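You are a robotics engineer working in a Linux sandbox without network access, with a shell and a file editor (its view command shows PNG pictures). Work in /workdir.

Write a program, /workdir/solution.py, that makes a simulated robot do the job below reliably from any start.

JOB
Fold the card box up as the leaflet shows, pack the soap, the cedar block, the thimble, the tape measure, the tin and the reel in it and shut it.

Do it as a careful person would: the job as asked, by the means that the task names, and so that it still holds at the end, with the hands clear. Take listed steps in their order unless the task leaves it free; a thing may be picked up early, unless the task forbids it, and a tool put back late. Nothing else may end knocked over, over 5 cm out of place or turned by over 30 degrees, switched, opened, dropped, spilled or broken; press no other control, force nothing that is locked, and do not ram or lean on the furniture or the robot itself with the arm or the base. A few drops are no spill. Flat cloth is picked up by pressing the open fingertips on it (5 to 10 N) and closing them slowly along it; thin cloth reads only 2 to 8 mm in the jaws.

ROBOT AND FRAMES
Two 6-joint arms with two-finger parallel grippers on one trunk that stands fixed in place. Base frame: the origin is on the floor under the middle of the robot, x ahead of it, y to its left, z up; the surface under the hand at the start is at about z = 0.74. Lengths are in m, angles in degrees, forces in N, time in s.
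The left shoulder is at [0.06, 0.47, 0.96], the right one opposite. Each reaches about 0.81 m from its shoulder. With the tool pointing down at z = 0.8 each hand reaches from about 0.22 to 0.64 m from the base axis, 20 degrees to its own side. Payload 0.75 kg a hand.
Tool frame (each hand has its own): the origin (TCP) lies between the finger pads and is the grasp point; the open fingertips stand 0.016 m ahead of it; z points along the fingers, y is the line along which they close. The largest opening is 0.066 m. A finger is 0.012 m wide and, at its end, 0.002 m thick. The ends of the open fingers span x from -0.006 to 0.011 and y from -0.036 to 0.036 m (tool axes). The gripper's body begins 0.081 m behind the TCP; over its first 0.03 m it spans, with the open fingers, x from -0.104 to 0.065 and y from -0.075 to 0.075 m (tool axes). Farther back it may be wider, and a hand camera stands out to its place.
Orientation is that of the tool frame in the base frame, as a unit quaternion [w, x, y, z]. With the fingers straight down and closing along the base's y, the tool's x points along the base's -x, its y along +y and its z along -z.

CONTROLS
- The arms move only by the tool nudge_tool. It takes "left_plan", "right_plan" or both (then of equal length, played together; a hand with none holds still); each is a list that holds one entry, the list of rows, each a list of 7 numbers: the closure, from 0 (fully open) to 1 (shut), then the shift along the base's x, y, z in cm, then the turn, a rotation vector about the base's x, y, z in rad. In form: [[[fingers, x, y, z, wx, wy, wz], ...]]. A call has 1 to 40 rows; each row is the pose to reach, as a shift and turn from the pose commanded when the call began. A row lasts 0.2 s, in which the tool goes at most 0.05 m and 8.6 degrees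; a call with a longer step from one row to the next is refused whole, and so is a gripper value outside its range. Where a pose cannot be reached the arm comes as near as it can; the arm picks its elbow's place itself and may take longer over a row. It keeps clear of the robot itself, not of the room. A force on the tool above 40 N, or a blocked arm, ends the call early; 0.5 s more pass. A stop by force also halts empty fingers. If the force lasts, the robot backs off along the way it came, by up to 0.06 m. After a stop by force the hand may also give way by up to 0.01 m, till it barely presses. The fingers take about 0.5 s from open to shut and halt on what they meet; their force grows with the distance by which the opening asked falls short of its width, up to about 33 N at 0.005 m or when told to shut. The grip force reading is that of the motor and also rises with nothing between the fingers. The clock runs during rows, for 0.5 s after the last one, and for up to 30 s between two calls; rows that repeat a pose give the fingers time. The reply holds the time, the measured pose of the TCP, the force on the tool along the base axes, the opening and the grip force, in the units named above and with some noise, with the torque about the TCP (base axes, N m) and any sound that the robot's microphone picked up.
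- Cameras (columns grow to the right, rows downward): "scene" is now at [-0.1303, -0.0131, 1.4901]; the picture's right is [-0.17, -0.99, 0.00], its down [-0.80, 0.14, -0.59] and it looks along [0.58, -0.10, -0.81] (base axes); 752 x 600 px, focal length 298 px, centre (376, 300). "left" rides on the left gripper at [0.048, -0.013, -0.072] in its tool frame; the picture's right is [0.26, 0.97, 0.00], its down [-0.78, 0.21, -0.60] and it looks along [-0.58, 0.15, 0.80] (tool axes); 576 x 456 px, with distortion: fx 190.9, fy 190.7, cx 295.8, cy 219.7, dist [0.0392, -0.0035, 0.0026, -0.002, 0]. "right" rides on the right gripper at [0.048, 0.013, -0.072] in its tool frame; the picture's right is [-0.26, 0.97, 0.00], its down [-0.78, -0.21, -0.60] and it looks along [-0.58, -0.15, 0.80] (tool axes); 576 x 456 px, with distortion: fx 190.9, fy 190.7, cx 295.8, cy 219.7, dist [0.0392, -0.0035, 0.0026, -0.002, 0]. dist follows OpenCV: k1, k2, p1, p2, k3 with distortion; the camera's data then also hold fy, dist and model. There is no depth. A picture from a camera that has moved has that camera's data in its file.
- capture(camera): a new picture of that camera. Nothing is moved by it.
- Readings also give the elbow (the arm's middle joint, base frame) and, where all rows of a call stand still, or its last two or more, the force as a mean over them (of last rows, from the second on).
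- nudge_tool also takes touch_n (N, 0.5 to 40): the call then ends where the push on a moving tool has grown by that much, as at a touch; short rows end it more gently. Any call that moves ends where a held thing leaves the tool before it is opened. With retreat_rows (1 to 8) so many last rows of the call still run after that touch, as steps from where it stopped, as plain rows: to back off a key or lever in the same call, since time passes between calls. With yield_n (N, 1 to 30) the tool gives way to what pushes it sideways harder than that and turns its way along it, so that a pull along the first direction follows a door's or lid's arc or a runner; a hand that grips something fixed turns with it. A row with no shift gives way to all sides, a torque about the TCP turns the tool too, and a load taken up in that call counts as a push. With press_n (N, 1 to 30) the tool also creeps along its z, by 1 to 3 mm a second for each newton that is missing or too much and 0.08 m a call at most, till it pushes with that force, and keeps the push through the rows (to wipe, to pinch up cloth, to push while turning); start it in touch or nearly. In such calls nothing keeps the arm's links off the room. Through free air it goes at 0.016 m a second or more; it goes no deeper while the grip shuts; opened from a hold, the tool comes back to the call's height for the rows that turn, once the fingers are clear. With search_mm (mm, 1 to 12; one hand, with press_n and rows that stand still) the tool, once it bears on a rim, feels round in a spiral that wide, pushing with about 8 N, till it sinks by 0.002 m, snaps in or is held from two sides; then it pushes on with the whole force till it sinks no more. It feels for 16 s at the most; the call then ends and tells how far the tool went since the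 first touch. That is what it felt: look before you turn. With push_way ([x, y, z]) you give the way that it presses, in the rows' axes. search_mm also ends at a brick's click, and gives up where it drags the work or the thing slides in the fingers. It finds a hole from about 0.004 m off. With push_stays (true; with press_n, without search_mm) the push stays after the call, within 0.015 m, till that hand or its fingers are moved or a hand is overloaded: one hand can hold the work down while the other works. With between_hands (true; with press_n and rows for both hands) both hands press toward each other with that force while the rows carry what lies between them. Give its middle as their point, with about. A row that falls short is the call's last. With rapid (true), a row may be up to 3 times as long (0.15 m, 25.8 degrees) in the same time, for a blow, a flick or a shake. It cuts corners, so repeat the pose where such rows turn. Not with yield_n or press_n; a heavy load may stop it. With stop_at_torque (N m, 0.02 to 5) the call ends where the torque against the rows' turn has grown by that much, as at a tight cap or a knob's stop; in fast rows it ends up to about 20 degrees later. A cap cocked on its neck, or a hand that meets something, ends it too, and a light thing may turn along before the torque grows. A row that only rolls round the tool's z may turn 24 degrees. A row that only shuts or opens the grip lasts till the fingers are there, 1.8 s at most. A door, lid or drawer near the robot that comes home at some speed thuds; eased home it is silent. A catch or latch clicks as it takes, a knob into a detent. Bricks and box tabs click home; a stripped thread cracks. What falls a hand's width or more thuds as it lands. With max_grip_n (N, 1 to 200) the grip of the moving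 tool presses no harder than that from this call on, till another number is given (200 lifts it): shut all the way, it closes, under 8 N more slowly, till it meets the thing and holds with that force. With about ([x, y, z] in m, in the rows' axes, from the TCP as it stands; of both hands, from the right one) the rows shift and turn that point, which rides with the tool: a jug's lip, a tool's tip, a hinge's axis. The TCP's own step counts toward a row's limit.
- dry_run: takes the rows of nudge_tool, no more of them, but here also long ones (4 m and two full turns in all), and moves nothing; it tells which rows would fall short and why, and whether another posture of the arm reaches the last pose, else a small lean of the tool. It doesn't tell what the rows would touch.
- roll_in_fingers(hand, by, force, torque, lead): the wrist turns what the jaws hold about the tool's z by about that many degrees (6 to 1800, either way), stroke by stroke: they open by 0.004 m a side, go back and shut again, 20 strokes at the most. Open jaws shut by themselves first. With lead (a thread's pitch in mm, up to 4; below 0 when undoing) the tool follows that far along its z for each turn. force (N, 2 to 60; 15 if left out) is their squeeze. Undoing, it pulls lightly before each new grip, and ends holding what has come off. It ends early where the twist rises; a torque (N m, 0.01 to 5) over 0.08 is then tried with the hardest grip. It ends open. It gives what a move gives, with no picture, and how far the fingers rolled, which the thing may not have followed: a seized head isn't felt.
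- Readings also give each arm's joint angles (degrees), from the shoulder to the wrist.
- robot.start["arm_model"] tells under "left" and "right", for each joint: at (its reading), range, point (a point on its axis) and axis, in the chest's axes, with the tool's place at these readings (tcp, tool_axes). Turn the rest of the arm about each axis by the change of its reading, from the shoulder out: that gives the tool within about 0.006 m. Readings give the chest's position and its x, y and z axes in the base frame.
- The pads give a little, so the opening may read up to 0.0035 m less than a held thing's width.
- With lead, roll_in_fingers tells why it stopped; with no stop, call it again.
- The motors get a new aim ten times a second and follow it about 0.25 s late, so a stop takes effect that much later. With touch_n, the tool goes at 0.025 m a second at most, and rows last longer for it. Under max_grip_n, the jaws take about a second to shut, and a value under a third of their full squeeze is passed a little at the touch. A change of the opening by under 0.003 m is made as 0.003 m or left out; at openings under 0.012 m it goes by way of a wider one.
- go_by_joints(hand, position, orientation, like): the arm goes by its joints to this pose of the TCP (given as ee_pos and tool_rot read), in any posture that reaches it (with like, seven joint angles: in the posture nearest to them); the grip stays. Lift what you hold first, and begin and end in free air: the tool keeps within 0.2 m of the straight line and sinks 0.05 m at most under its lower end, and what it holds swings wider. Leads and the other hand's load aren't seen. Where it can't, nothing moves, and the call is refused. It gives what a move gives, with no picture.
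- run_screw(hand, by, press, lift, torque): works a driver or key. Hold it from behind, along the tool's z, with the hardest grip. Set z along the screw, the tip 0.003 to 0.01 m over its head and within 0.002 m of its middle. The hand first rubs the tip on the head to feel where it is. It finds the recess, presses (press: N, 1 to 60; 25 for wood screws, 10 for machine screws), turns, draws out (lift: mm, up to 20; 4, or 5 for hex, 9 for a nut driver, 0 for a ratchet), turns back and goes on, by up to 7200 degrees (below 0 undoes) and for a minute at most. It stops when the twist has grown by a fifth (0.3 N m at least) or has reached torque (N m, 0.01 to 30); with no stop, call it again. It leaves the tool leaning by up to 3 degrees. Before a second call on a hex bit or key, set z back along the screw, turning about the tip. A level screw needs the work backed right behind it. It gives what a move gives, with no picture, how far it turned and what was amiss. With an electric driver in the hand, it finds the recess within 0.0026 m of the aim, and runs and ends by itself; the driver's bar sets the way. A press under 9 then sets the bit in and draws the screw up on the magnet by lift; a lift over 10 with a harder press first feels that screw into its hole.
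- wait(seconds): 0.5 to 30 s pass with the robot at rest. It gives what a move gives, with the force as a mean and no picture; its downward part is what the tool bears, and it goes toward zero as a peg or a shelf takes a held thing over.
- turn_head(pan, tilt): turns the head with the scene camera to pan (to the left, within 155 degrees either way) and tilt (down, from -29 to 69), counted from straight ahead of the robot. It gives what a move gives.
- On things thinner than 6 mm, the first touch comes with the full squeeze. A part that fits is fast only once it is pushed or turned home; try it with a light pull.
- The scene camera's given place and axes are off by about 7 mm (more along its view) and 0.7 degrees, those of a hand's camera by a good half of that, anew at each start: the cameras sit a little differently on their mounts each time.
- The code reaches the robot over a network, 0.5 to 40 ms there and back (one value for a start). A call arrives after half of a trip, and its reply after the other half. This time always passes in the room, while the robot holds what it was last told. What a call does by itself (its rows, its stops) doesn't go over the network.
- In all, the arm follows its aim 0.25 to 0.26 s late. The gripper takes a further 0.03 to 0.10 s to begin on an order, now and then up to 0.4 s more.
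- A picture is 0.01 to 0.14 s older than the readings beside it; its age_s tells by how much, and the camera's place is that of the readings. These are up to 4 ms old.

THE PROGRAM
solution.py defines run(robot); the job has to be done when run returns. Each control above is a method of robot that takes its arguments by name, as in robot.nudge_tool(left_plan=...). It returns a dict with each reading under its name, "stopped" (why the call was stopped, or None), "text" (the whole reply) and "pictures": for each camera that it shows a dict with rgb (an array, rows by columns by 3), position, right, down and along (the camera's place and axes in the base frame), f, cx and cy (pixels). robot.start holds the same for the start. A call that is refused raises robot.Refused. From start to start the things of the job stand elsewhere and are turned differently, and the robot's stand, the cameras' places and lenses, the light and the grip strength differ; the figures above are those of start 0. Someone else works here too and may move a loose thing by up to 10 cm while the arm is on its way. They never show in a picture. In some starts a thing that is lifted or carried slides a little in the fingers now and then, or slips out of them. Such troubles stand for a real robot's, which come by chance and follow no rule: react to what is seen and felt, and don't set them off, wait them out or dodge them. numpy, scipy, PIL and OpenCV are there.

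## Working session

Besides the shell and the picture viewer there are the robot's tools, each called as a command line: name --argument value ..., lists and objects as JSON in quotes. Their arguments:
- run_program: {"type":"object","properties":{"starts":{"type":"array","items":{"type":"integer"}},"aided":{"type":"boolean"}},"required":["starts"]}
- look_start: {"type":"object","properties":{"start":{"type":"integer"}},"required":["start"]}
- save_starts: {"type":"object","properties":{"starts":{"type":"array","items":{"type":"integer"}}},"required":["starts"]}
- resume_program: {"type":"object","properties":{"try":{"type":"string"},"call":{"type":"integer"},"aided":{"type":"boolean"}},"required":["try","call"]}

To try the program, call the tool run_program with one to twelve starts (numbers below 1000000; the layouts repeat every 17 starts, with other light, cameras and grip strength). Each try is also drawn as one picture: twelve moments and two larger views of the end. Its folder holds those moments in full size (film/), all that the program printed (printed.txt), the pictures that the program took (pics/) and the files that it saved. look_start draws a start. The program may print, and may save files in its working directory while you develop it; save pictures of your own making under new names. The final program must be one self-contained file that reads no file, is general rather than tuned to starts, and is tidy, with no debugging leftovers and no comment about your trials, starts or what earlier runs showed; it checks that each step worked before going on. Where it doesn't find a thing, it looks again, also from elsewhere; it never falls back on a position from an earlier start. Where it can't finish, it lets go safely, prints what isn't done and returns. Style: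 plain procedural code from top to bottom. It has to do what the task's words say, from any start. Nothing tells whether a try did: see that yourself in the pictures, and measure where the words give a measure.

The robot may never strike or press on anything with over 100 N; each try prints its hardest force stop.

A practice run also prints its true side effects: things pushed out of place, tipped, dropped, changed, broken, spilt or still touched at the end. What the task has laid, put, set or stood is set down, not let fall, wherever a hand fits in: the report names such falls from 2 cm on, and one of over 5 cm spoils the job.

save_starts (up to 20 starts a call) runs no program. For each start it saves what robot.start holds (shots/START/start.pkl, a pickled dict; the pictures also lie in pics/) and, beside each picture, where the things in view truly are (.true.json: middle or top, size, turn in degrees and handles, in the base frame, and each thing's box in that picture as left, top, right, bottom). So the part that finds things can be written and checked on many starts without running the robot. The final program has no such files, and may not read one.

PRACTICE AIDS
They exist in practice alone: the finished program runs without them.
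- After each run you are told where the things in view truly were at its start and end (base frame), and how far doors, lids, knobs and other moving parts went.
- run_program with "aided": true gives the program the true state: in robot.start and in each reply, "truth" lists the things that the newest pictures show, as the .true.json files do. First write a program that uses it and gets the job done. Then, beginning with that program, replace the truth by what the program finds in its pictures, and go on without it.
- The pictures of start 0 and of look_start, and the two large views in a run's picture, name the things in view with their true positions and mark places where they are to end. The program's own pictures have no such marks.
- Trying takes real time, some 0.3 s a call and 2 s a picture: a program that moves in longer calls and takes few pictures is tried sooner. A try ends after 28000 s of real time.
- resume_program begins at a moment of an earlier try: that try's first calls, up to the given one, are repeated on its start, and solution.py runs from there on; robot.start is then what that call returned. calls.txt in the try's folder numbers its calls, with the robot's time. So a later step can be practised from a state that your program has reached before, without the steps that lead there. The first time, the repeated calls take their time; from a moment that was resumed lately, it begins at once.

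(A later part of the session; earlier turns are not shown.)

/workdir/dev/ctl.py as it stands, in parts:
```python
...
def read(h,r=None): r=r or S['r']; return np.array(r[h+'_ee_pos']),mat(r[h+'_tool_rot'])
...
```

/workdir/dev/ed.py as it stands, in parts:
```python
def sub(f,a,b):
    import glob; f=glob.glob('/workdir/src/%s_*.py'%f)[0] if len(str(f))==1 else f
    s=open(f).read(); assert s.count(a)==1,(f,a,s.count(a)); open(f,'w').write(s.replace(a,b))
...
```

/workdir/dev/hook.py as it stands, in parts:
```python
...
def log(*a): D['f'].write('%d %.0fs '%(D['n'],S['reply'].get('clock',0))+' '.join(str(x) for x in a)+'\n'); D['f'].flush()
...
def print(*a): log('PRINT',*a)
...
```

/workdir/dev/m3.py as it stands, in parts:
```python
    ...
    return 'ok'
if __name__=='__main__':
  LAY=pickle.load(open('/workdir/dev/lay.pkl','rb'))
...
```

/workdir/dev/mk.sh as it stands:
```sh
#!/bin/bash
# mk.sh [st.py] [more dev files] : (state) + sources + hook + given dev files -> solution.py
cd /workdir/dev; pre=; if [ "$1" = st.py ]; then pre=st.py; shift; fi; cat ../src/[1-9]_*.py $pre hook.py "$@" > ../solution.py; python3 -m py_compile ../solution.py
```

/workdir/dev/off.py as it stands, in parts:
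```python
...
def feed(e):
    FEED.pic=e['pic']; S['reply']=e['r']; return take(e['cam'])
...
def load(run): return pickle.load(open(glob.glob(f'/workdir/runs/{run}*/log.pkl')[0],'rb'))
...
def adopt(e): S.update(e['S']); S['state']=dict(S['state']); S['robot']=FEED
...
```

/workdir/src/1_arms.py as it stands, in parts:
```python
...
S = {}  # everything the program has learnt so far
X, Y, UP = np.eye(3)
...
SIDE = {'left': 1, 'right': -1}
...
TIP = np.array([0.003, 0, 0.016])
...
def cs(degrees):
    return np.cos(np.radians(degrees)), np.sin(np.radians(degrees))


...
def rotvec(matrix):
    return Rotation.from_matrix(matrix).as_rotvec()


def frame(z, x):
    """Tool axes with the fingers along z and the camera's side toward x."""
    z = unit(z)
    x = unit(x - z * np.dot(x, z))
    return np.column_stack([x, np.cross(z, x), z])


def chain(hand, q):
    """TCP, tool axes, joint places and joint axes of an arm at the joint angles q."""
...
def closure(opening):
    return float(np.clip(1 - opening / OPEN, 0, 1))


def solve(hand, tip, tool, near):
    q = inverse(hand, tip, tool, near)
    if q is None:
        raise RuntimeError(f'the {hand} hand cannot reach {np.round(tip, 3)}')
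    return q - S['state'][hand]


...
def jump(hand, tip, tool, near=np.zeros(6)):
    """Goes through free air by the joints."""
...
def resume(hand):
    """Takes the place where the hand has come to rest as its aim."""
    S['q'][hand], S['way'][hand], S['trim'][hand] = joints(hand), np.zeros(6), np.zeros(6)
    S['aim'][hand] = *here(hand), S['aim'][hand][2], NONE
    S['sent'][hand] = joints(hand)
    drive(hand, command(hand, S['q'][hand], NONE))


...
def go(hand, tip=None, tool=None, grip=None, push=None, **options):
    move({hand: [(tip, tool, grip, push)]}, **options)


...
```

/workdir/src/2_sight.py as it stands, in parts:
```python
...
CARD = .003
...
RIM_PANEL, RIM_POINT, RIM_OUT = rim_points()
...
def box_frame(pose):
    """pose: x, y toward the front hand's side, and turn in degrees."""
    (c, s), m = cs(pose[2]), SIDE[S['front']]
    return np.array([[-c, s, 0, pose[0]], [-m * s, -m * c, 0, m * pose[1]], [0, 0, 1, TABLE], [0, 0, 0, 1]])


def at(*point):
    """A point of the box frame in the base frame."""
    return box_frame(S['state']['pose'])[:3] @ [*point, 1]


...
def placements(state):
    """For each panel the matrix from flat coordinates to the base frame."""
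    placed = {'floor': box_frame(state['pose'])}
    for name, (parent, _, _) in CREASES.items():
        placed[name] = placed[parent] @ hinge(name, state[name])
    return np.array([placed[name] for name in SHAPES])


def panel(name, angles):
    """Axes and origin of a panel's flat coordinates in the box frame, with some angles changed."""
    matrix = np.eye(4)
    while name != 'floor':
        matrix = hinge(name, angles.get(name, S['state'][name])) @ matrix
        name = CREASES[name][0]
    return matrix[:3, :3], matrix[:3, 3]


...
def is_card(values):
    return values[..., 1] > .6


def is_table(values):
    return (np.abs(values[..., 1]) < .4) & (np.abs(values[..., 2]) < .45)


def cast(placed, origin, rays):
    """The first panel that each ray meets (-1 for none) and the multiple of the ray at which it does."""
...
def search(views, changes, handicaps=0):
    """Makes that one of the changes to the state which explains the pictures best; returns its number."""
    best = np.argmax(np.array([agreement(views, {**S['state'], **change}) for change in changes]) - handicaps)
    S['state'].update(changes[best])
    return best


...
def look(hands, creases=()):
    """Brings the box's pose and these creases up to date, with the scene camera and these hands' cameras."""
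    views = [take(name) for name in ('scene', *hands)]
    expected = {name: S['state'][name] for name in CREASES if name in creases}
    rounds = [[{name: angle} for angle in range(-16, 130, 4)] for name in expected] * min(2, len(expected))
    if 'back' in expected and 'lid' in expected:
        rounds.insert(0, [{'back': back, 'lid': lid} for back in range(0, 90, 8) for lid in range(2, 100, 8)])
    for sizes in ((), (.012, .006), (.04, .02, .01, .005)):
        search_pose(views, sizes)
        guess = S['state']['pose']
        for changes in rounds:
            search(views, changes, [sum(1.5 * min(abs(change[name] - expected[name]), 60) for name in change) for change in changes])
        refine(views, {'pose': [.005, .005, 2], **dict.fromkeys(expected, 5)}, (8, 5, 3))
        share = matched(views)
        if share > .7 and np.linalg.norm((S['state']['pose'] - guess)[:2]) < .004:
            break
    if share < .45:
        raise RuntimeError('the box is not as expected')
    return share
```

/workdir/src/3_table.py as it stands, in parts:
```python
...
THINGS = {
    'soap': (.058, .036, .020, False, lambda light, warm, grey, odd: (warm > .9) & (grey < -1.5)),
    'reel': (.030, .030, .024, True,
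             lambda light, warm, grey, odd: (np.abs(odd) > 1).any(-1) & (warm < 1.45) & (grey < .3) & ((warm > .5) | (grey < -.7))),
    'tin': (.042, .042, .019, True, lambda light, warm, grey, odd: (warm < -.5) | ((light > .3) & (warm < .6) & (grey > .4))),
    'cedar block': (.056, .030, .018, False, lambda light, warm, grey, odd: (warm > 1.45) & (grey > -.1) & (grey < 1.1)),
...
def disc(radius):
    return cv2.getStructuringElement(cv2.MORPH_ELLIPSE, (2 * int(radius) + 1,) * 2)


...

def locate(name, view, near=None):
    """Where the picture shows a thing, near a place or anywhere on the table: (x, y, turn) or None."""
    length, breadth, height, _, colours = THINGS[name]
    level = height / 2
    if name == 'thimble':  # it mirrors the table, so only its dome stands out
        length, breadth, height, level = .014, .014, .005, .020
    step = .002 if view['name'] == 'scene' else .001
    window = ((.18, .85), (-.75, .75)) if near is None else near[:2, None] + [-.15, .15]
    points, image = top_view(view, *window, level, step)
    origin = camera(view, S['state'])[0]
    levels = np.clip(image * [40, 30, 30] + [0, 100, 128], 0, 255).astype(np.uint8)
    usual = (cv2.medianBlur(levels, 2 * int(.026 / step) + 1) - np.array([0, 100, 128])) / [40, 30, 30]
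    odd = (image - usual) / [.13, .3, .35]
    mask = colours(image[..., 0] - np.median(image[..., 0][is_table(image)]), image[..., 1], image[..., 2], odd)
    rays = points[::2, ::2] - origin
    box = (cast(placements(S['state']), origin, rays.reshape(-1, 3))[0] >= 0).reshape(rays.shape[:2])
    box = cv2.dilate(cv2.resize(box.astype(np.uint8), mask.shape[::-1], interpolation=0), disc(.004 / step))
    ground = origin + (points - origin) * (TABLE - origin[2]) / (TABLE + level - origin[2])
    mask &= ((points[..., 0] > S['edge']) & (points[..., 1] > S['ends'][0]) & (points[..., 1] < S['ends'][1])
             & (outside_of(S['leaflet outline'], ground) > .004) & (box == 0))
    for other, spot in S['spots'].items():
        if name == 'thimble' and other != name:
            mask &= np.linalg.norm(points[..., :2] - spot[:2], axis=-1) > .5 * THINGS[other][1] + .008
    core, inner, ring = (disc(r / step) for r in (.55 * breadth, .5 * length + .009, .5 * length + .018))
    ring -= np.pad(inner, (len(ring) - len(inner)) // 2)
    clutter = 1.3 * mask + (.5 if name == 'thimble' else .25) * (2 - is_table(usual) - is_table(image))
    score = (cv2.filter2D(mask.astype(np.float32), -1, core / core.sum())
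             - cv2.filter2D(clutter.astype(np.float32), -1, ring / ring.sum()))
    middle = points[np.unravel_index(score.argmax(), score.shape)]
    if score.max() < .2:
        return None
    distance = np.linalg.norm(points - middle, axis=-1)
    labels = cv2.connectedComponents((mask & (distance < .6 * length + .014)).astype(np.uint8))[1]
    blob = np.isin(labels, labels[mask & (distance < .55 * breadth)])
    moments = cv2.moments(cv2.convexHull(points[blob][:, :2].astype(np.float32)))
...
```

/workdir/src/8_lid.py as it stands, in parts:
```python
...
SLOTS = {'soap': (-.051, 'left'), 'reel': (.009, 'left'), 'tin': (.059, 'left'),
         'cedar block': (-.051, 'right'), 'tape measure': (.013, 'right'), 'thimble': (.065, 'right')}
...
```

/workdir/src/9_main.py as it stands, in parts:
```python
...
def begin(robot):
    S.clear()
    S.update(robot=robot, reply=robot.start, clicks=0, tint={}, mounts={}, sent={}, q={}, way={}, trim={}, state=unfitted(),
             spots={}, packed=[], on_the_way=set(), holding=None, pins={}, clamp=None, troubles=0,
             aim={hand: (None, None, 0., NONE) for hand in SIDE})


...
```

View /workdir/dev/v.png

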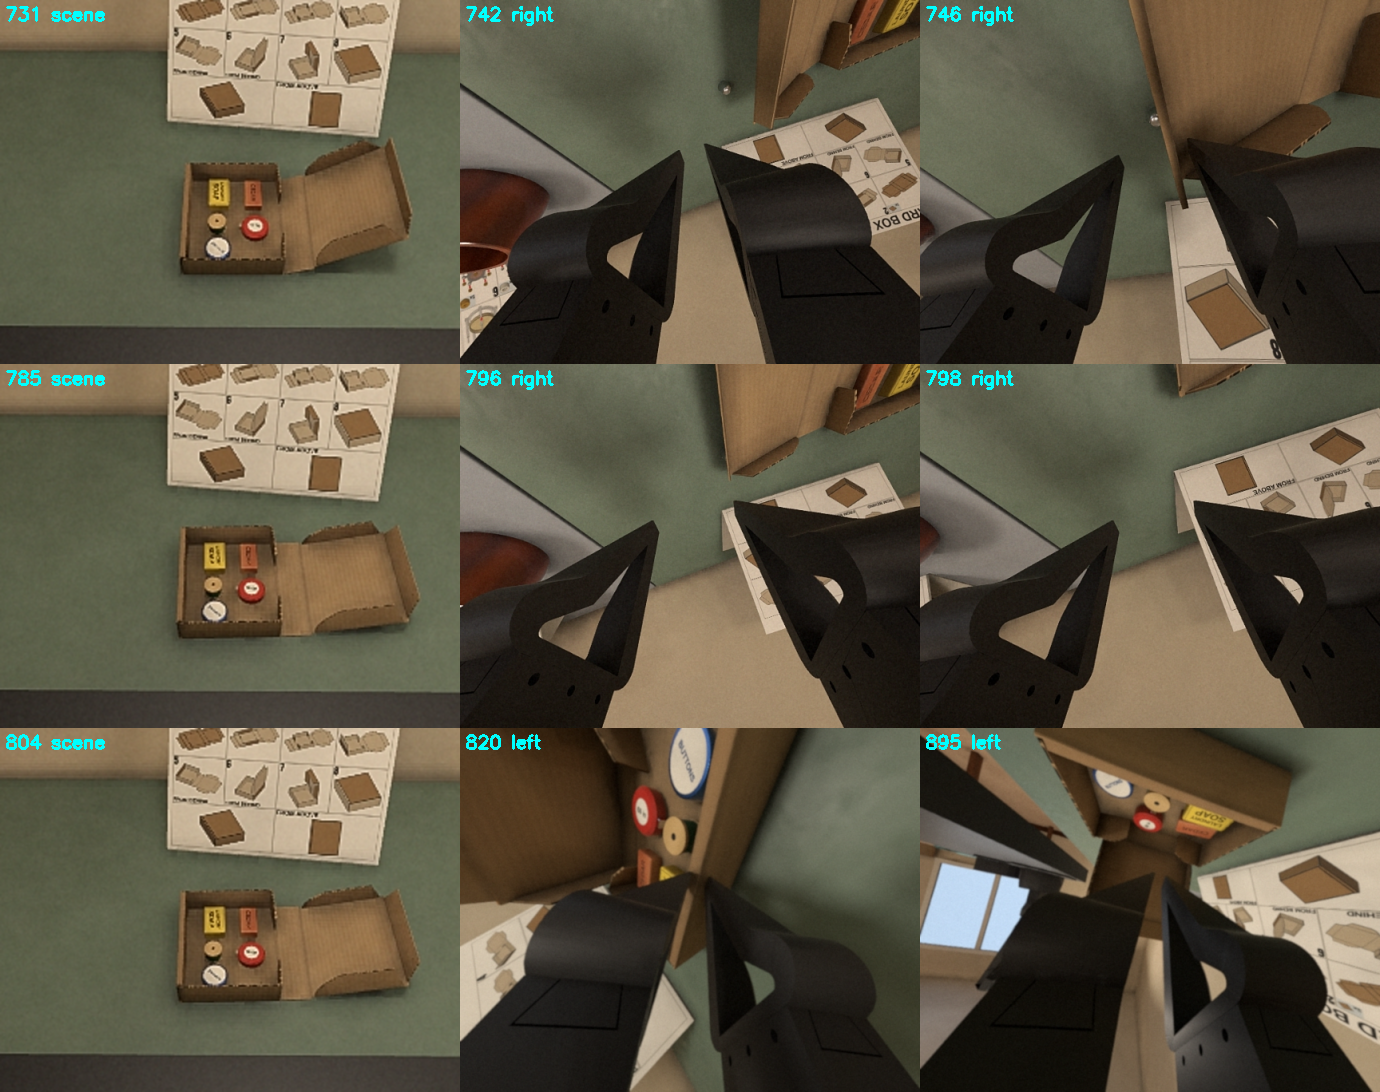

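```bash
cd /workdir
cat dev/off.py; cat dev/loc.py; cat dev/drop.py; cat dev/ed.py; cat dev/rs.py
python3 - <<'E'
import pickle,numpy as np,sys
sys.path.insert(0,'/workdir/dev')
np.set_printoptions(precision=3,suppress=True)
for n in (32,93,126):
    e=pickle.load(open('/workdir/runs/101_start33/dv/%04d.pkl'%n,'rb')); a=e['S']['aim']['left']; print(n,a[0],'z',a[1][:,2],'x',a[1][:,0],e['S']['state']['left']*57.3,e['S']['edge'],np.degrees(e['S']['q']['left']))
E
grep -E '^(3[0-5]|9[3-6]|12[6-9])\b' runs/101_start33/calls.txt | cut -c1-200
```

```text
# offline helpers: load the sources, feed logged pictures
import sys,glob,pickle,time,json,numpy as np
np.set_printoptions(precision=3,suppress=True,linewidth=200)
for f in sorted(glob.glob('/workdir/src/[1-9]_*.py')): exec(compile(open(f).read(),f,'exec'))
class Feed:
    class Refused(Exception): pass
    def capture(s,camera): return dict(text='',pictures={camera:s.pic})
FEED=Feed()
def fresh():
    S.clear(); S.update(robot=FEED,clicks=0,tint={},mounts={},spots={},front='left',edge=.24,leaflet=.68,state={**{n:0. for n in CREASES},**{k:np.zeros(6) for k in('left','right','left mount','right mount','scene mount')},'pose':np.array([.4,0,0.])})
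def feed(e):
    FEED.pic=e['pic']; S['reply']=e['r']; return take(e['cam'])
TN={'front':'front wall','top':'wall top','inner':'inner wall','back':'back wall','lid':'lid','flap':'lid flap'}
def tname(n):
    if n in TN: return 'card box '+TN[n]
    near='right' if S['front']=='left' else 'left'
    return 'card box '+n.replace('near',near).replace('far',OTHER[near]).replace('wing','lid wing')
def truestate(T,st):
    st=dict(st); b=T['card box']; m=SIDE[S['front']]
    st['pose']=np.array([b['centre'][0],m*b['centre'][1],m*((b['yaw']+(0 if m>0 else 180))%360-180)])
    for n in CREASES:
        if tname(n) in T: st[n]=T[tname(n)]['now']
    return st
def draw(view,pic,state,scale=1):
    im=(255*(pic['rgb']/255.)**.75).astype(np.uint8); im=cv2.resize(im,None,fx=scale,fy=scale,interpolation=cv2.INTER_CUBIC); e=visible_edges(view,state)
    for p,f in zip(e['pixel'],e['free']): cv2.circle(im,tuple(((p+.5)*scale-.5).round().astype(int).tolist()),1,(255,0,0) if f else (0,80,255),-1)
    return im
def sheet(ims,cols,size=(576,456)):
    ims=[cv2.resize(i,size,interpolation=cv2.INTER_AREA) for i in ims]; ims+=[0*ims[0]]*(-len(ims)%cols)
    cv2.imwrite('/workdir/dev/v.png',np.vstack([np.hstack(ims[k:k+cols]) for k in range(0,len(ims),cols)])[...,::-1])
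def load(run): return pickle.load(open(glob.glob(f'/workdir/runs/{run}*/log.pkl')[0],'rb'))
def dv(run): return [pickle.load(open(f,'rb')) for f in sorted(glob.glob(f'/workdir/runs/{run}*/dv/*.pkl'))]
def dv1(run,n):
    f=min(glob.glob(f'/workdir/runs/{run}*/dv/*.pkl'),key=lambda f:abs(int(f[-8:-4])-n)); return pickle.load(open(f,'rb'))
def adopt(e): S.update(e['S']); S['state']=dict(S['state']); S['robot']=FEED
def dv(run): return [pickle.load(open(f,'rb')) for f in sorted(glob.glob(f'/workdir/runs/{run}/dv/*.pkl'))]
def dv1(run,n):
    f=min(glob.glob(f'/workdir/runs/{run}/dv/*.pkl'),key=lambda f:abs(int(f[-8:-4])-n)); return pickle.load(open(f,'rb'))
# offline test of locate() on logged pictures
exec(open('/workdir/dev/off.py').read())
import os,collections
if not os.path.exists('/tmp/loc.pkl') or 'new' in sys.argv:
    C=[]
    for d in sorted(glob.glob('/workdir/runs/*')):
        if int(d.split('/')[-1][:3])<81 or not os.path.exists(d+'/log.txt'): continue
        seen=set()
        for l in open(d+'/log.txt'):
            w=l.split()
            if len(w)>3 and w[2]=='locate' and w[0] not in seen and os.path.exists(d+'/dv/%04d.pkl'%int(w[0])):
                seen.add(w[0]); name=next(n for n in THINGS if n in l); C.append((d+'/dv/%04d.pkl'%int(w[0]),name))
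    pickle.dump(C,open('/tmp/loc.pkl','wb'))
C=pickle.load(open('/tmp/loc.pkl','rb')); R=collections.Counter(); only=[a for a in sys.argv[1:] if a in THINGS] or THINGS
src=open('/workdir/src/3_table.py').read(); src=src[src.index('def locate'):].replace("    middle = points[","    G.update(score=score,points=points)\n    middle = points["); G={}; exec(src); M=[]
for f,name in C:
    e=pickle.load(open(f,'rb'))
    if not e['truth'] or 'leaflet outline' not in e['S']: continue
    adopt(e); T={t['name']:t for t in e['truth']}; v=None; S['refuted']=[]
    for n in ([k for k in THINGS if k not in S['packed']] if e['cam']=='scene' else [name]):
        if n not in T or n not in only: continue
        v=v or feed(e); t=np.array(T[n]['centre'][:2])
        if e['cam']=='scene': S['spots']={k:np.array([*T[k]['centre'][:2],0]) for k in THINGS if k in T and k!=n}
        r=locate(n,v,None if e['cam']=='scene' else np.array([*t+.01,0])); ok=r is not None and np.linalg.norm(r[:2]-t)<.02
        R[n,e['cam']=='scene',bool(ok)]+=1; near=np.linalg.norm(G['points'][...,:2]-t,axis=-1)<.03
        a,b=G['score'][near].max(),G['score'][~near].max()
        if not ok or a-b<.3: print(f[14:],e['cam'],n,'ok' if ok else 'BAD',r,t,'%.2f %.2f'%(a,b),G['points'][~near][G['score'][~near].argmax()][:2])
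print(sorted(R.items()))
def drop(name):
    find(name); hand=nearest_hand(name)
    tip=pick(name,hand,lambda: plan_carry(name,hand,parking_places(name,hand)[:30:2],0))
    if tip is None: return True
    t,R=S['aim'][hand][:2]
    axis=R[:,1] if THINGS[name][3] else np.cross(R[:,1],UP)
    for s in (1,-1):
        Q=rot(s*1.0*unit(axis))@R; p=t*[1,1,0]+(TABLE+.05)*UP-SIDE[hand]*.05*Y
        if posture(hand,[(t,R),(p,Q)],S['q'][hand][3:4]) is not None: go(hand,p,R); go(hand,p,Q); break
    else: log('no tilt')
    go(hand,grip=0.,hold=2,max_grip_n=200); S['holding']=None
    go(hand,S['aim'][hand][0]+.08*UP,R); return True
def run(robot):
    begin(robot); achieve(calibrate); spot_things(overview())
    for name in ('thimble','reel','soap','tin','cedar block','tape measure'):
        try:
            achieve(drop,name); v=overview(); t=D['T'].get(name); log('DROPPED',name,t['centre'],t['tilt'],locate(name,v))
            D['k']=0
            def again(name):
                D['k']+=1
                if D['k']>2: return True
                set_aside(name); return True
            achieve(again,name)
        except RuntimeError as e: log('FAIL',name,e)
def sub(f,a,b):
    import glob; f=glob.glob('/workdir/src/%s_*.py'%f)[0] if len(str(f))==1 else f
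    s=open(f).read(); assert s.count(a)==1,(f,a,s.count(a)); open(f,'w').write(s.replace(a,b))
def func(f,name,new):
    import glob,re; f=glob.glob('/workdir/src/%s_*.py'%f)[0]; s=open(f).read(); i=s.index('\ndef %s('%name)+1
    m=re.search(r'\n\n\n(?=\S)',s[i:]); j=i+m.start() if m else len(s.rstrip('\n')); open(f,'w').write(s[:i]+new.strip('\n')+s[j:])
import sys,glob,pickle,base64
run=glob.glob(f'/workdir/runs/{sys.argv[1]}*')[0]; M=pickle.load(open(run+'/marks.pkl','rb')); b=M[sys.argv[2]]
open('/workdir/dev/st.py','w').write('STATE=%r\n'%base64.b64encode(b)); print(run.split('/')[-1],pickle.loads(b)[1],list(M))
32 [0.24  0.259 0.836] z [-0.042 -0.115 -0.993] x [-0.339 -0.933  0.122] [-0.044 -0.239  0.253  0.424  0.825 -2.447] 0.21600000000000003 [ 44.047  -1.298 136.134   9.028  41.854 109.64 ]
93 [0.24  0.259 0.836] z [-0.041 -0.115 -0.993] x [-0.336 -0.934  0.122] [-0.044 -0.239  0.253  0.424  0.825 -2.447] 0.21600000000000003 [ 44.174  -1.305 136.144   9.01   41.814 109.983]
126 [0.24  0.259 0.836] z [-0.043 -0.114 -0.993] x [-0.346 -0.93   0.122] [-0.044 -0.239  0.253  0.424  0.825 -2.447] 0.21600000000000003 [ 44.095  -1.238 136.061   9.045  41.914 109.242]
30 35.2 s go_by_joints
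31 36.5 s nudge_tool
32 36.5 s capture
33 38.4 s nudge_tool
34 39.1 s nudge_tool
35 39.8 s go_by_joints
93 116.5 s capture
94 118.3 s nudge_tool
95 119.5 s nudge_tool
96 120.2 s go_by_joints
126 161.6 s capture
127 163.4 s nudge_tool
128 164.1 s nudge_tool
129 164.9 s nudge_tool
```

```bash
cd /workdir && cat > dev/probe.py <<'E'
def run(robot):
    begin(robot)
    for h in SIDE: resume(h)
    hand='left'; jump(hand,np.array([.36,.3,.95]),frame(-UP,-X)); out=[]
    for op in (.062,.045):
      go(hand,grip=closure(op),hold=3)
      tcp0,tool0=chain(hand,S['sent'][hand])[:2]
      for y in (.25,):
        for angle in (0,30,60,90,120,150):
          jaws=np.array([*cs(angle),0])
          for tilt in (0,14,-14,30,-30):
            f=np.cross(jaws,UP)*cs(tilt)[1]-UP*cs(tilt)[0]
            for s in (1,-1):
                R=frame(f,s*np.cross(jaws,f)); xs=np.arange(.32,.185,-.004)
                rows=[[closure(op),*(100*(np.array([x,y,z])-R@TIP-tcp0)).tolist(),*rotvec(R@tool0.T).tolist()] for x,z in [(.34,.85),(.34,.746)]+[(x,.746) for x in xs]]
                t=robot.dry_run(left_plan=[rows])['text']; m=re.search(r'row (\d+)',t)
                if len(out)<2: log(t[:600])
                k=int(m.group(1)) if m else 99
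                out.append((op,y,angle,tilt,s,R,xs[k-3] if 3<=k<len(xs)+3 else -k,'body' in t))
    pickle.dump(out,open('probe.pkl','wb'))
E
dev/mk.sh probe.py
```

```text
(no output)
```

run_program --starts '[33]' --aided true

```text
start 33: the program ran to its end; ended at 9 s after 125 calls; force stops 0; side effects: none; picture: runs/102_start33/film.png
truly, at the start (base frame, m): card box middle [0.414, 0.1, 0.741], turned 179.0 degrees; soap middle [0.236, 0.25, 0.75], turned -123.0 degrees; card box inside top [0.414, 0.098, 0.743], turned 179.0 degrees; cedar block middle [0.334, -0.379, 0.749], turned -173.0 degrees; thimble middle [0.465, -0.279, 0.751], turned 3.0 degrees; tape measure middle [0.486, -0.341, 0.748], turned 81.0 degrees; tin middle [0.564, 0.285, 0.749], turned 51.0 degrees; reel middle [0.307, 0.433, 0.752], turned -10.0 degrees; card box front wall middle [0.416, 0.205, 0.741], turned to -0.0 degrees (shut 90.0, open 0.0); card box wall top middle [0.417, 0.233, 0.741], turned to -0.0 degrees (shut 90.0, open 0.0); card box right lid wing middle [0.3, -0.108, 0.741], turned to 0.0 degrees (shut 90.0, open 0.0); card box right front ear middle [0.296, 0.209, 0.741], turned to -0.0 degrees (shut 90.0, open 0.0); card box inner wall middle [0.417, 0.26, 0.741], turned to 0.0 degrees (shut 90.0, open 0.0); card box lid middle [0.41, -0.107, 0.741], turned to 0.0 degrees (shut 90.0, open 0.0); card box right side middle [0.293, 0.102, 0.741], turned to 0.0 degrees (shut 90.0, open 0.0); card box lid flap middle [0.408, -0.203, 0.741], turned to 0.0 degrees (shut 90.0, open 0.0)
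truly, at the end (base frame, m): card box middle [0.414, 0.1, 0.741], turned 179.0 degrees; soap middle [0.236, 0.25, 0.75], turned -123.0 degrees; card box inside top [0.414, 0.098, 0.743], turned 179.0 degrees; cedar block middle [0.334, -0.379, 0.749], turned -173.0 degrees; thimble middle [0.465, -0.279, 0.751], turned 3.0 degrees; tape measure middle [0.486, -0.341, 0.748], turned 81.0 degrees; tin middle [0.564, 0.285, 0.749], turned 51.0 degrees; reel middle [0.307, 0.433, 0.752], turned -10.0 degrees; card box inner wall middle [0.417, 0.26, 0.741], turned to 0.0 degrees (shut 90.0, open 0.0); card box wall top middle [0.417, 0.233, 0.741], turned to -0.0 degrees (shut 90.0, open 0.0); card box front wall middle [0.416, 0.205, 0.741], turned to -0.0 degrees (shut 90.0, open 0.0); card box right front ear middle [0.296, 0.209, 0.741], turned to -0.0 degrees (shut 90.0, open 0.0); card box right lid wing middle [0.3, -0.108, 0.741], turned to 0.0 degrees (shut 90.0, open 0.0); card box lid middle [0.41, -0.107, 0.741], turned to 0.0 degrees (shut 90.0, open 0.0); card box lid flap middle [0.408, -0.203, 0.741], turned to 0.0 degrees (shut 90.0, open 0.0); card box left front ear middle [0.537, 0.205, 0.741], turned to -0.0 degrees (shut 90.0, open 0.0)
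truly, parts that move: card box front wall turns from 90 (shut) to 0 (open) degrees: -0 at the start, -0 to -0 on the way, -0 at the end; card box wall top turns from 90 (shut) to 0 (open) degrees: -0 at the start, -0 to -0 on the way, -0 at the end; card box right lid wing turns from 90 (shut) to 0 (open) degrees: 0 at the start, 0 to 0 on the way, 0 at the end; card box right front ear turns from 90 (shut) to 0 (open) degrees: -0 at the start, -0 to -0 on the way, -0 at the end; card box inner wall turns from 90 (shut) to 0 (open) degrees: 0 at the start, 0 to 0 on the way, 0 at the end; card box lid turns from 90 (shut) to 0 (open) degrees: 0 at the start, 0 to 0 on the way, 0 at the end; card box right side turns from 90 (shut) to 0 (open) degrees: 0 at the start, 0 to 0 on the way, 0 at the end; card box lid flap turns from 90 (shut) to 0 (open) degrees: 0 at the start, 0 to 0 on the way, 0 at the end
```

```bash
cd /workdir && head -c 900 runs/102_start33/log.txt; python3 - <<'E'
import pickle,numpy as np
o=pickle.load(open('/workdir/runs/102_start33/probe.pkl','rb'))
BODY = np.array([[x, y, z] for x in (-.104, .065) for y in (-.075, .075) for z in (-.097, -.127)])
print()
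for op in (.062,.045):
  for a in (0,30,60,90,120,150):
    r=[]
    for (p,y,an,t,s,R,x,b) in o:
        if p==op and an==a:
            B=BODY@R.T+[0,0,.746]; m=B[:,2]<.85
            r.append('%+d%s %s%s/%s'%(t,'+-'[s<0],('%d'%(1000*x)) if x>0 else '--' if x==-99 else 'r%d'%-x,'b' if b else '','%d'%(1000*(.195-B[m,0].min())) if m.any() else '-'))
    print(op,a,' '.join(r))
E
```

```text
4 4s left hand would fall short: row 21, 22, 23, 24, 25, 26, 27, 28, 29, 30, 31, 32, 33, 34, 35, 36 (row 21: the arm would meet the robot's body; short by 0.004 m and 0.0 degrees; no clear posture reaches the last pose from here)
4 4s left hand would fall short: row 21, 22, 23, 24, 25, 26, 27, 28, 29, 30, 31, 32, 33, 34, 35, 36 (row 21: the arm would meet the robot's body; short by 0.004 m and 0.0 degrees; no clear posture reaches the last pose from here)

0.062 0 +0+ 247b/270 +0- 247b/270 +14+ 247b/270 +14- 247b/270 -14+ 247b/270 -14- 247b/270 +30+ 247b/270 +30- 247b/270 -30+ 247b/270 -30- 247b/270
0.062 30 +0+ 243b/292 +0- 247b/311 +14+ 255b/303 +14- 259b/325 -14+ 231b/197 -14- 231b/216 +30+ 271b/319 +30- 275b/336 -30+ 219b/190 -30- 223b/207
0.062 60 +0+ 223b/288 +0- r1/322 +14+ 251b/307 +14- r1/346 -14+ 207b/124 -14- r1/157 +30+ 271b/336 +30- r1/365 -30+ 191b/112 -30- r1/141
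0.062 90 +0+ 227b/260 +0- r1/299 +14+ 255b/281 +14- r1/326 -14+ --/70 -14- --/108 +30+ 275b/314 +30- r1/348 -30+ --/56 -30- --/90
0.062 120 +0+ 223b/288 +0- 227b/322 +14+ 239b/307 +14- 300b/346 -14+ 207b/124 -14- 211b/157 +30+ 267b/336 +30- 320b/365 -30+ 191b/112 -30- 195b/141
0.062 150 +0+ 243b/292 +0- 247b/311 +14+ 255b/303 +14- 259b/325 -14+ 231b/197 -14- 231b/216 +30+ 271b/319 +30- 275b/336 -30+ 219b/190 -30- 223b/207
0.045 0 +0+ 247b/270 +0- 247b/270 +14+ 247b/270 +14- 247b/270 -14+ 247b/270 -14- 247b/270 +30+ 247b/270 +30- 247b/270 -30+ 247b/270 -30- 247b/270
0.045 30 +0+ 243b/292 +0- 247b/311 +14+ 255b/303 +14- 259b/325 -14+ 231b/197 -14- 231b/216 +30+ 271b/319 +30- 275b/336 -30+ 219b/190 -30- 223b/207
0.045 60 +0+ 223b/288 +0- r1/322 +14+ 251b/307 +14- r1/346 -14+ 203b/124 -14- r1/157 +30+ 271b/336 +30- r1/365 -30+ 187b/112 -30- r1/141
0.045 90 +0+ 227b/260 +0- r1/299 +14+ 255b/281 +14- r1/326 -14+ --/70 -14- --/108 +30+ 275b/314 +30- r1/348 -30+ --/56 -30- --/90
0.045 120 +0+ 219b/288 +0- 227b/322 +14+ 239b/307 +14- 300b/346 -14+ 203b/124 -14- 207b/157 +30+ 267b/336 +30- 320b/365 -30+ 187b/112 -30- 191b/141
0.045 150 +0+ 243b/292 +0- 247b/311 +14+ 255b/303 +14- 259b/325 -14+ 231b/197 -14- 231b/216 +30+ 271b/319 +30- 275b/336 -30+ 219b/190 -30- 223b/207
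```

```bash
cd /workdir && cp -r src /workdir/dev/src_101 && python3 - <<'E'
exec(open('dev/ed.py').read())
sub(1,"BODY = np.array([[x, y, z] for x in (-.104, .065) for y in (-.075, .075) for z in (-.097, -.127)])",
"BODY = np.array([[x, s * y, z] for x, y in ((-.104, .075), (0, .06), (.065, .075)) for s in (1, -1) for z in (-.097, -.127)])")
sub(3,'''def locate(name, view, near=None):
    """Where the picture shows a thing, near a place or anywhere on the table: (x, y, turn) or None."""''',
'''def locate(name, view, near=None, on_card=False):
    """Where the picture shows a thing, near a place or anywhere: (x, y, turn) or None.
    It is looked for before the bare table, and with on_card also on card that lies flat."""''')
sub(3,'''    box = (cast(placements(S['state']), origin, rays.reshape(-1, 3))[0] >= 0).reshape(rays.shape[:2])
''','''    box = (cast(placements(S['state']), origin, rays.reshape(-1, 3))[1] < (1 if on_card else np.inf)).reshape(rays.shape[:2])
''')
sub(3,'''    clutter = 1.3 * mask + (.5 if name == 'thimble' else .25) * (2 - is_table(usual) - is_table(image))
''','''    strange = sum(~(is_table(values) | (on_card & is_card(values))) for values in (usual, image))
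    clutter = 1.3 * mask + (.5 if name == 'thimble' else .25) * strange
''')
E
cat > dev/loc2.py <<'E'
# offline test of locate(on_card) on logged pictures with packed things
exec(open('/workdir/dev/off.py').read())
import collections,multiprocessing
src=open('/workdir/src/3_table.py').read(); src=src[src.index('def locate'):].replace("    middle = points[","    G.update(score=score,points=points)\n    middle = points["); G={}; exec(src)
def one(d):
    L=open(d+'/log.txt').read(); out=[]
    m=re.search(r'(\d+) \d+s MARK place_box',L); m2=re.search(r'(\d+) \d+s MARK pack thimble',L)
    if not m or not m2: return out
    fs=[f for f in sorted(glob.glob(d+'/dv/*.pkl')) if int(m.group(1))-1<=int(f[-8:-4])<=int(m2.group(1))+6]
    for f in (fs[:1]+fs[-3:] if 'all' not in sys.argv else fs):
        e=pickle.load(open(f,'rb'))
        if not e['truth'] or 'leaflet outline' not in e['S']: continue
        adopt(e); T={t['name']:t for t in e['truth']}; v=feed(e)
        for n in THINGS:
            if n not in T or T[n]['centre'][2]>.76: continue
            t=np.array(T[n]['centre'][:2]); inbox=np.abs(t-[.4,0]).max()<.1
            if e['cam']!='scene' and not inbox: continue
            S['spots']={k:np.array([*T[k]['centre'][:2],0]) for k in THINGS if k in T and k!=n}
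            r=locate(n,v,None if e['cam']=='scene' else np.array([.4,0,0]),True); ok=r is not None and np.linalg.norm(r[:2]-t)<.02
            near=np.linalg.norm(G['points'][...,:2]-t,axis=-1)<.035
            out.append((n,e['cam']=='scene',bool(inbox),'ok' if ok else 'none' if r is None else 'BAD',G['score'][near].max(),G['score'][~near].max(),f[14:],G['points'][~near][G['score'][~near].argmax()][:2]))
    return out
if __name__=='__main__':
    cv2.setNumThreads(1)
    R=sum(multiprocessing.Pool(4).map(one,[d for d in sorted(glob.glob('/workdir/runs/*')) if 96<=int(d.split('/')[-1][:3])<=101]),[])
    pickle.dump(R,open('/tmp/loc2.pkl','wb'))
    for n in THINGS:
        for sc,ib in((True,False),(True,True),(False,True)):
            r=[x for x in R if x[:3]==(n,sc,ib)]
            if r: print(n,'scene' if sc else 'hand','box' if ib else 'table',dict(collections.Counter(x[3] for x in r)),'true',np.percentile([x[4] for x in r],[0,25,50]),'other',np.percentile([x[5] for x in r],[50,90,100]))
E
nproc; time python3 dev/loc2.py
```

```text
2
soap scene table {'ok': 16} true [0.917 0.974 0.987] other [0.33  0.4   0.431]
soap scene box {'ok': 32} true [0.912 0.965 0.984] other [0.38  0.729 0.759]
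soap hand box {'ok': 16} true [0.696 0.759 0.788] other [0.262 0.386 0.414]
reel scene table {'ok': 16} true [0.793 0.858 0.911] other [0.411 0.477 0.49 ]
reel scene box {'ok': 32} true [0.797 0.823 0.832] other [0.529 0.59  0.63 ]
reel hand box {'ok': 16} true [0.598 0.644 0.668] other [0.445 0.513 0.582]
tin scene table {'ok': 16} true [0.653 0.737 0.761] other [0.187 0.224 0.25 ]
tin scene box {'ok': 32} true [0.599 0.66  0.668] other [0.186 0.229 0.247]
tin hand box {'ok': 16} true [0.808 0.877 0.895] other [0.243 0.25  0.253]
cedar block scene table {'ok': 16} true [0.904 0.919 0.941] other [0.162 0.285 0.3  ]
cedar block scene box {'ok': 32} true [0.894 0.939 0.945] other [0.329 0.69  0.743]
cedar block hand box {'ok': 16} true [0.91  0.936 0.95 ] other [0.289 0.561 0.648]
tape measure scene table {'ok': 16} true [0.451 0.551 0.595] other [0.077 0.182 0.239]
tape measure scene box {'ok': 32} true [0.459 0.508 0.545] other [0.008 0.057 0.098]
tape measure hand box {'ok': 16} true [0.607 0.623 0.63 ] other [0.002 0.036 0.043]
thimble scene table {'ok': 15, 'BAD': 1} true [0.667 0.811 0.894] other [0.649 0.808 0.843]
thimble scene box {'ok': 26, 'BAD': 4} true [0.515 0.727 0.818] other [0.641 0.811 0.936]
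thimble hand box {'ok': 13, 'BAD': 2} true [0.51  0.691 0.791] other [0.283 0.616 0.855]
real	0m37.534s
user	1m10.176s
sys	0m3.132s
```

```bash
cd /workdir && python3 - <<'E'
import pickle,numpy as np
np.set_printoptions(precision=3,suppress=True)
R=pickle.load(open('/tmp/loc2.pkl','rb'))
for n,lim in(('thimble',.7),('soap',.5),('cedar block',.5),('reel',.56)):
    print(n,' | '.join('%s %s %.2f/%.2f %s'%(x[6][9:11]+':'+x[6][-8:-4],'s' if x[1] else 'h',x[4],x[5],x[7]) for x in [x for x in R if x[0]==n and x[5]>lim][:14]))
E
```

```text
thimble 6/:0559 s 0.91/0.84 [0.464 0.532] | 6/:0683 s 0.88/0.81 [0.462 0.532] | 6/:0686 s 0.88/0.94 [0.464 0.532] | 21:0568 s 0.67/0.71 [0.448 0.534] | 21:0673 s 0.73/0.75 [0.45  0.534] | 21:0676 s 0.79/0.83 [0.45  0.532] | 26:0651 s 0.97/0.77 [0.5  0.53] | 26:0753 s 0.82/0.81 [0.5  0.53] | 26:0756 s 0.67/0.80 [0.5   0.528] | 19:0567 s 0.82/0.71 [0.43 0.54] | 19:0675 s 0.88/0.75 [0.43 0.54] | 19:0676 h 0.79/0.85 [0.342 0.132] | 28:0607 s 1.00/0.84 [0.294 0.242] | 28:0739 s 1.00/0.81 [0.294 0.178]
soap 21:0673 s 1.00/0.53 [0.488 0.022] | 21:0676 s 1.00/0.53 [0.488 0.024] | 26:0753 s 0.91/0.64 [0.522 0.022] | 26:0756 s 0.93/0.61 [0.522 0.022] | 30:0692 s 0.95/0.76 [0.476 0.026] | 30:0695 s 0.95/0.76 [0.476 0.028] | 25:0676 s 0.99/0.74 [0.476 0.028] | 25:0679 s 0.99/0.74 [0.476 0.028]
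cedar block 26:0753 s 0.94/0.59 [ 0.518 -0.04 ] | 26:0756 s 0.94/0.58 [ 0.518 -0.04 ] | 26:0757 h 0.95/0.58 [ 0.512 -0.052] | 30:0692 s 0.94/0.71 [ 0.478 -0.034] | 30:0695 s 0.93/0.70 [ 0.478 -0.032] | 30:0696 h 0.98/0.65 [ 0.474 -0.045] | 25:0676 s 0.93/0.70 [ 0.474 -0.036] | 25:0679 s 0.94/0.74 [ 0.474 -0.036] | 25:0680 h 0.93/0.54 [ 0.467 -0.052]
reel 20:0718 s 0.87/0.56 [ 0.48 -0.01] | 28:0742 s 0.80/0.57 [0.44 0.01] | 28:0743 h 0.68/0.58 [0.482 0.015] | 22:0721 s 0.82/0.57 [ 0.48  -0.006] | 24:0754 s 0.82/0.57 [ 0.44  -0.006] | 29:0656 s 0.85/0.63 [ 0.442 -0.008] | 29:0659 s 0.84/0.61 [ 0.44  -0.008] | 32:0701 s 0.82/0.59 [ 0.448 -0.002] | 32:0704 s 0.82/0.60 [ 0.446 -0.002]
```

```bash
cd /workdir && cp dev/src_101/3_table.py src/3_table.py && python3 - <<'E'
exec(open('dev/ed.py').read())
# --- sight
sub(2,'''def panel(name, angles):''','''def rim():
    """Points along all edges of the box as it stands."""
    return np.einsum('nij,nj->ni', placements(S['state'])[RIM_PANEL, :3], RIM_POINT)


def in_box_frame(point):
    return np.linalg.solve(box_frame(S['state']['pose']), [*point, 1])[:3]


def panel(name, angles):''')
sub(2,"for angle in range(-16, 130, 4)] for name in expected]","for angle in range(-16, 94 if name == 'back' else 130, 4)] for name in expected]")
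# --- table
sub(3,'''def locate(name, view, near=None):
    """Where the picture shows a thing, near a place or anywhere on the table: (x, y, turn) or None."""''',
'''def others(name):
    """The places of the other things, on the table or in the box."""
    places = {**S['spots'], **{other: at(*place) for other, place in S['packed'].items()}}
    return {other: place[:2] for other, place in places.items() if other != name}


def locate(name, view, near=None):
    """Where the picture shows a thing, near a place or anywhere on the table: (x, y, turn) or None.
    A thing that has slipped from the fingers may also lie on flat card."""''')
sub(3,'''    rays = points[::2, ::2] - origin
    box = (cast(placements(S['state']), origin, rays.reshape(-1, 3))[0] >= 0).reshape(rays.shape[:2])
    box = cv2.dilate(cv2.resize(box.astype(np.uint8), mask.shape[::-1], interpolation=0), disc(.004 / step))
''','''    rays, placed = points[::2, ::2] - origin, placements(S['state'])
    behind = cast(placed, origin, rays.reshape(-1, 3))[0].reshape(rays.shape[:2])
    behind = cv2.resize(behind.astype(np.int16), mask.shape[::-1], interpolation=cv2.INTER_NEAREST)
    card = (behind >= 0) & (name in S['on_the_way'])
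    box = cv2.dilate(((behind >= 0) & ~(card & (placed[behind, 2, 2] > .99))).astype(np.uint8), disc(.004 / step))
''')
sub(3,'''    for other, spot in S['spots'].items():
        if name == 'thimble' and other != name:
            mask &= np.linalg.norm(points[..., :2] - spot[:2], axis=-1) > .5 * THINGS[other][1] + .008
''','''    for other, place in others(name).items():
        if name == 'thimble' or other in S['packed']:
            mask &= np.linalg.norm(points[..., :2] - place, axis=-1) > .5 * THINGS[other][1] + .008
''')
sub(3,'''    clutter = 1.3 * mask + (.5 if name == 'thimble' else .25) * (2 - is_table(usual) - is_table(image))
''','''    strange = sum(~(is_table(values) | (card & is_card(values))) for values in (usual, image))
    clutter = 1.3 * mask + (.5 if name == 'thimble' else .25) * strange + .2 * card
''')
E
python3 - <<'E'
s=open('/workdir/dev/loc2.py').read()
s=s.replace("""            S['spots']={k:np.array([*T[k]['centre'][:2],0]) for k in THINGS if k in T and k!=n}
            r=locate(n,v,None if e['cam']=='scene' else np.array([.4,0,0]),True)""","""            S['spots']={k:np.array([*T[k]['centre'][:2],0]) for k in THINGS if k in T and k!=n and k not in P}; S['on_the_way']={n}
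            S['packed']={k:(SLOTS[k][0],-.023 if SLOTS[k][1]==S['front'] else .034,CARD) for k in P if k!=n}
            r=locate(n,v,None if e['cam']=='scene' else np.array([.4,0,0]))""").replace("v=feed(e)","v=feed(e); P=list(S['packed'])").replace("<.035","<.05").replace("Pool(4)","Pool(2)")
open('/workdir/dev/loc2.py','w').write(s)
E
python3 dev/loc2.py
```

```text
soap scene table {'ok': 16} true [0.869 0.957 0.981] other [0.    0.013 0.03 ]
soap scene box {'ok': 32} true [0.798 0.8   0.8  ] other [0. 0. 0.]
soap hand box {'ok': 16} true [0.533 0.577 0.626] other [0. 0. 0.]
reel scene table {'ok': 16} true [0.793 0.857 0.911] other [0.204 0.283 0.332]
reel scene box {'ok': 32} true [0.606 0.625 0.641] other [0.296 0.327 0.351]
reel hand box {'ok': 16} true [0.493 0.508 0.529] other [0.175 0.218 0.249]
tin scene table {'ok': 16} true [0.653 0.737 0.761] other [0.165 0.197 0.198]
tin scene box {'ok': 32} true [0.399 0.455 0.467] other [0.    0.081 0.097]
tin hand box {'ok': 16} true [0.608 0.677 0.695] other [0.    0.026 0.085]
cedar block scene table {'ok': 16} true [0.894 0.911 0.935] other [0.    0.005 0.01 ]
cedar block scene box {'ok': 32} true [0.776 0.782 0.794] other [0. 0. 0.]
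cedar block hand box {'ok': 16} true [0.733 0.753 0.77 ] other [0. 0. 0.]
tape measure scene table {'ok': 16} true [0.438 0.542 0.583] other [0. 0. 0.]
tape measure scene box {'ok': 32} true [0.259 0.308 0.345] other [0. 0. 0.]
tape measure hand box {'ok': 16} true [0.407 0.418 0.429] other [0. 0. 0.]
thimble scene table {'ok': 16} true [0.667 0.811 0.894] other [0.339 0.435 0.843]
thimble scene box {'ok': 27, 'BAD': 3} true [0.315 0.527 0.618] other [0.367 0.471 0.811]
thimble hand box {'ok': 11, 'BAD': 4} true [0.31  0.491 0.591] other [0.202 0.616 0.855]
```

```bash
cd /workdir && python3 - <<'E'
exec(open('dev/ed.py').read())
sub(3,'''    card = (behind >= 0) & (name in S['on_the_way'])
    box = cv2.dilate(((behind >= 0) & ~(card & (placed[behind, 2, 2] > .99))).astype(np.uint8), disc(.004 / step))
''','''    card = (behind >= 0) & (placed[behind, 2, 2] > .99) & (name in S['on_the_way'])
    box = cv2.dilate(((behind >= 0) & ~card).astype(np.uint8), disc(.004 / step))
''')
sub(3," + .2 * card"," + .1 * card")
E
python3 dev/loc2.py; python3 - <<'E'
import pickle,numpy as np
np.set_printoptions(precision=3,suppress=True)
R=pickle.load(open('/tmp/loc2.pkl','rb'))
for n,lim in(('thimble',.35),('reel',.35)):
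    print(n,' | '.join('%s %s %.2f/%.2f %s'%(x[6][9:11]+':'+x[6][-8:-4],'s' if x[1] else 'h',x[4],x[5],x[7]) for x in [x for x in R if x[0]==n and x[5]>lim][:24]))
E
```

```text
soap scene table {'ok': 16} true [0.869 0.957 0.981] other [0.    0.013 0.03 ]
soap scene box {'ok': 32} true [0.846 0.852 0.86 ] other [0. 0. 0.]
soap hand box {'ok': 16} true [0.598 0.641 0.689] other [0. 0. 0.]
reel scene table {'ok': 16} true [0.793 0.857 0.911] other [0.204 0.283 0.332]
reel scene box {'ok': 32} true [0.706 0.725 0.741] other [0.293 0.327 0.398]
reel hand box {'ok': 16} true [0.575 0.604 0.629] other [0.209 0.263 0.299]
tin scene table {'ok': 16} true [0.653 0.737 0.761] other [0.165 0.197 0.198]
tin scene box {'ok': 32} true [0.387 0.454 0.466] other [0.    0.081 0.097]
tin hand box {'ok': 16} true [0.66  0.744 0.763] other [0.    0.026 0.085]
cedar block scene table {'ok': 16} true [0.894 0.911 0.935] other [0.    0.005 0.01 ]
cedar block scene box {'ok': 32} true [0.823 0.833 0.847] other [0. 0. 0.]
cedar block hand box {'ok': 16} true [0.725 0.748 0.753] other [0. 0. 0.]
tape measure scene table {'ok': 16} true [0.438 0.542 0.583] other [0. 0. 0.]
tape measure scene box {'ok': 32} true [0.359 0.408 0.445] other [0. 0. 0.]
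tape measure hand box {'ok': 16} true [0.424 0.46  0.469] other [0. 0. 0.]
thimble scene table {'ok': 16} true [0.667 0.811 0.894] other [0.339 0.435 0.843]
thimble scene box {'ok': 20, 'BAD': 8, 'none': 2} true [0.136 0.391 0.492] other [0.352 0.471 0.811]
thimble hand box {'ok': 12, 'BAD': 3} true [0.323 0.502 0.623] other [0.186 0.616 0.855]
thimble 6/:0686 s 0.53/0.42 [0.464 0.532] | 20:0721 s 0.48/0.40 [0.518 0.198] | 21:0676 s 0.50/0.38 [0.512 0.2  ] | 17:0587 s 0.70/0.38 [0.844 0.23 ] | 17:0703 s 0.28/0.36 [0.842 0.23 ] | 17:0706 s 0.28/0.47 [0.522 0.208] | 17:0707 h 0.37/0.64 [0.343 0.124] | 19:0676 h 0.62/0.85 [0.342 0.132] | 28:0607 s 1.00/0.84 [0.294 0.242] | 28:0739 s 0.69/0.81 [0.294 0.178] | 28:0742 s 0.65/0.67 [0.29 0.17] | 30:0574 s 1.00/0.44 [0.684 0.288] | 30:0692 s 0.47/0.41 [0.684 0.288] | 24:0640 s 0.85/0.41 [ 0.84  -0.264] | 24:0754 s 0.63/0.38 [ 0.842 -0.264] | 24:0757 s 0.62/0.48 [0.51  0.206] | 25:0680 h 0.48/0.43 [0.359 0.113] | 27:0599 s 0.70/0.43 [ 0.84  -0.212] | 27:0701 s 0.39/0.42 [ 0.84  -0.212] | 27:0704 s 0.42/0.43 [ 0.842 -0.212] | 27:0705 h 0.59/0.58 [0.345 0.127] | 29:0659 s 0.30/0.42 [0.51 0.2 ] | 29:0660 h 0.32/0.39 [0.371 0.107] | 31:0593 s 1.00/0.38 [ 0.834 -0.354]
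reel 28:0739 s 0.71/0.40 [0.432 0.004] | 28:0742 s 0.72/0.39 [0.434 0.004]
```

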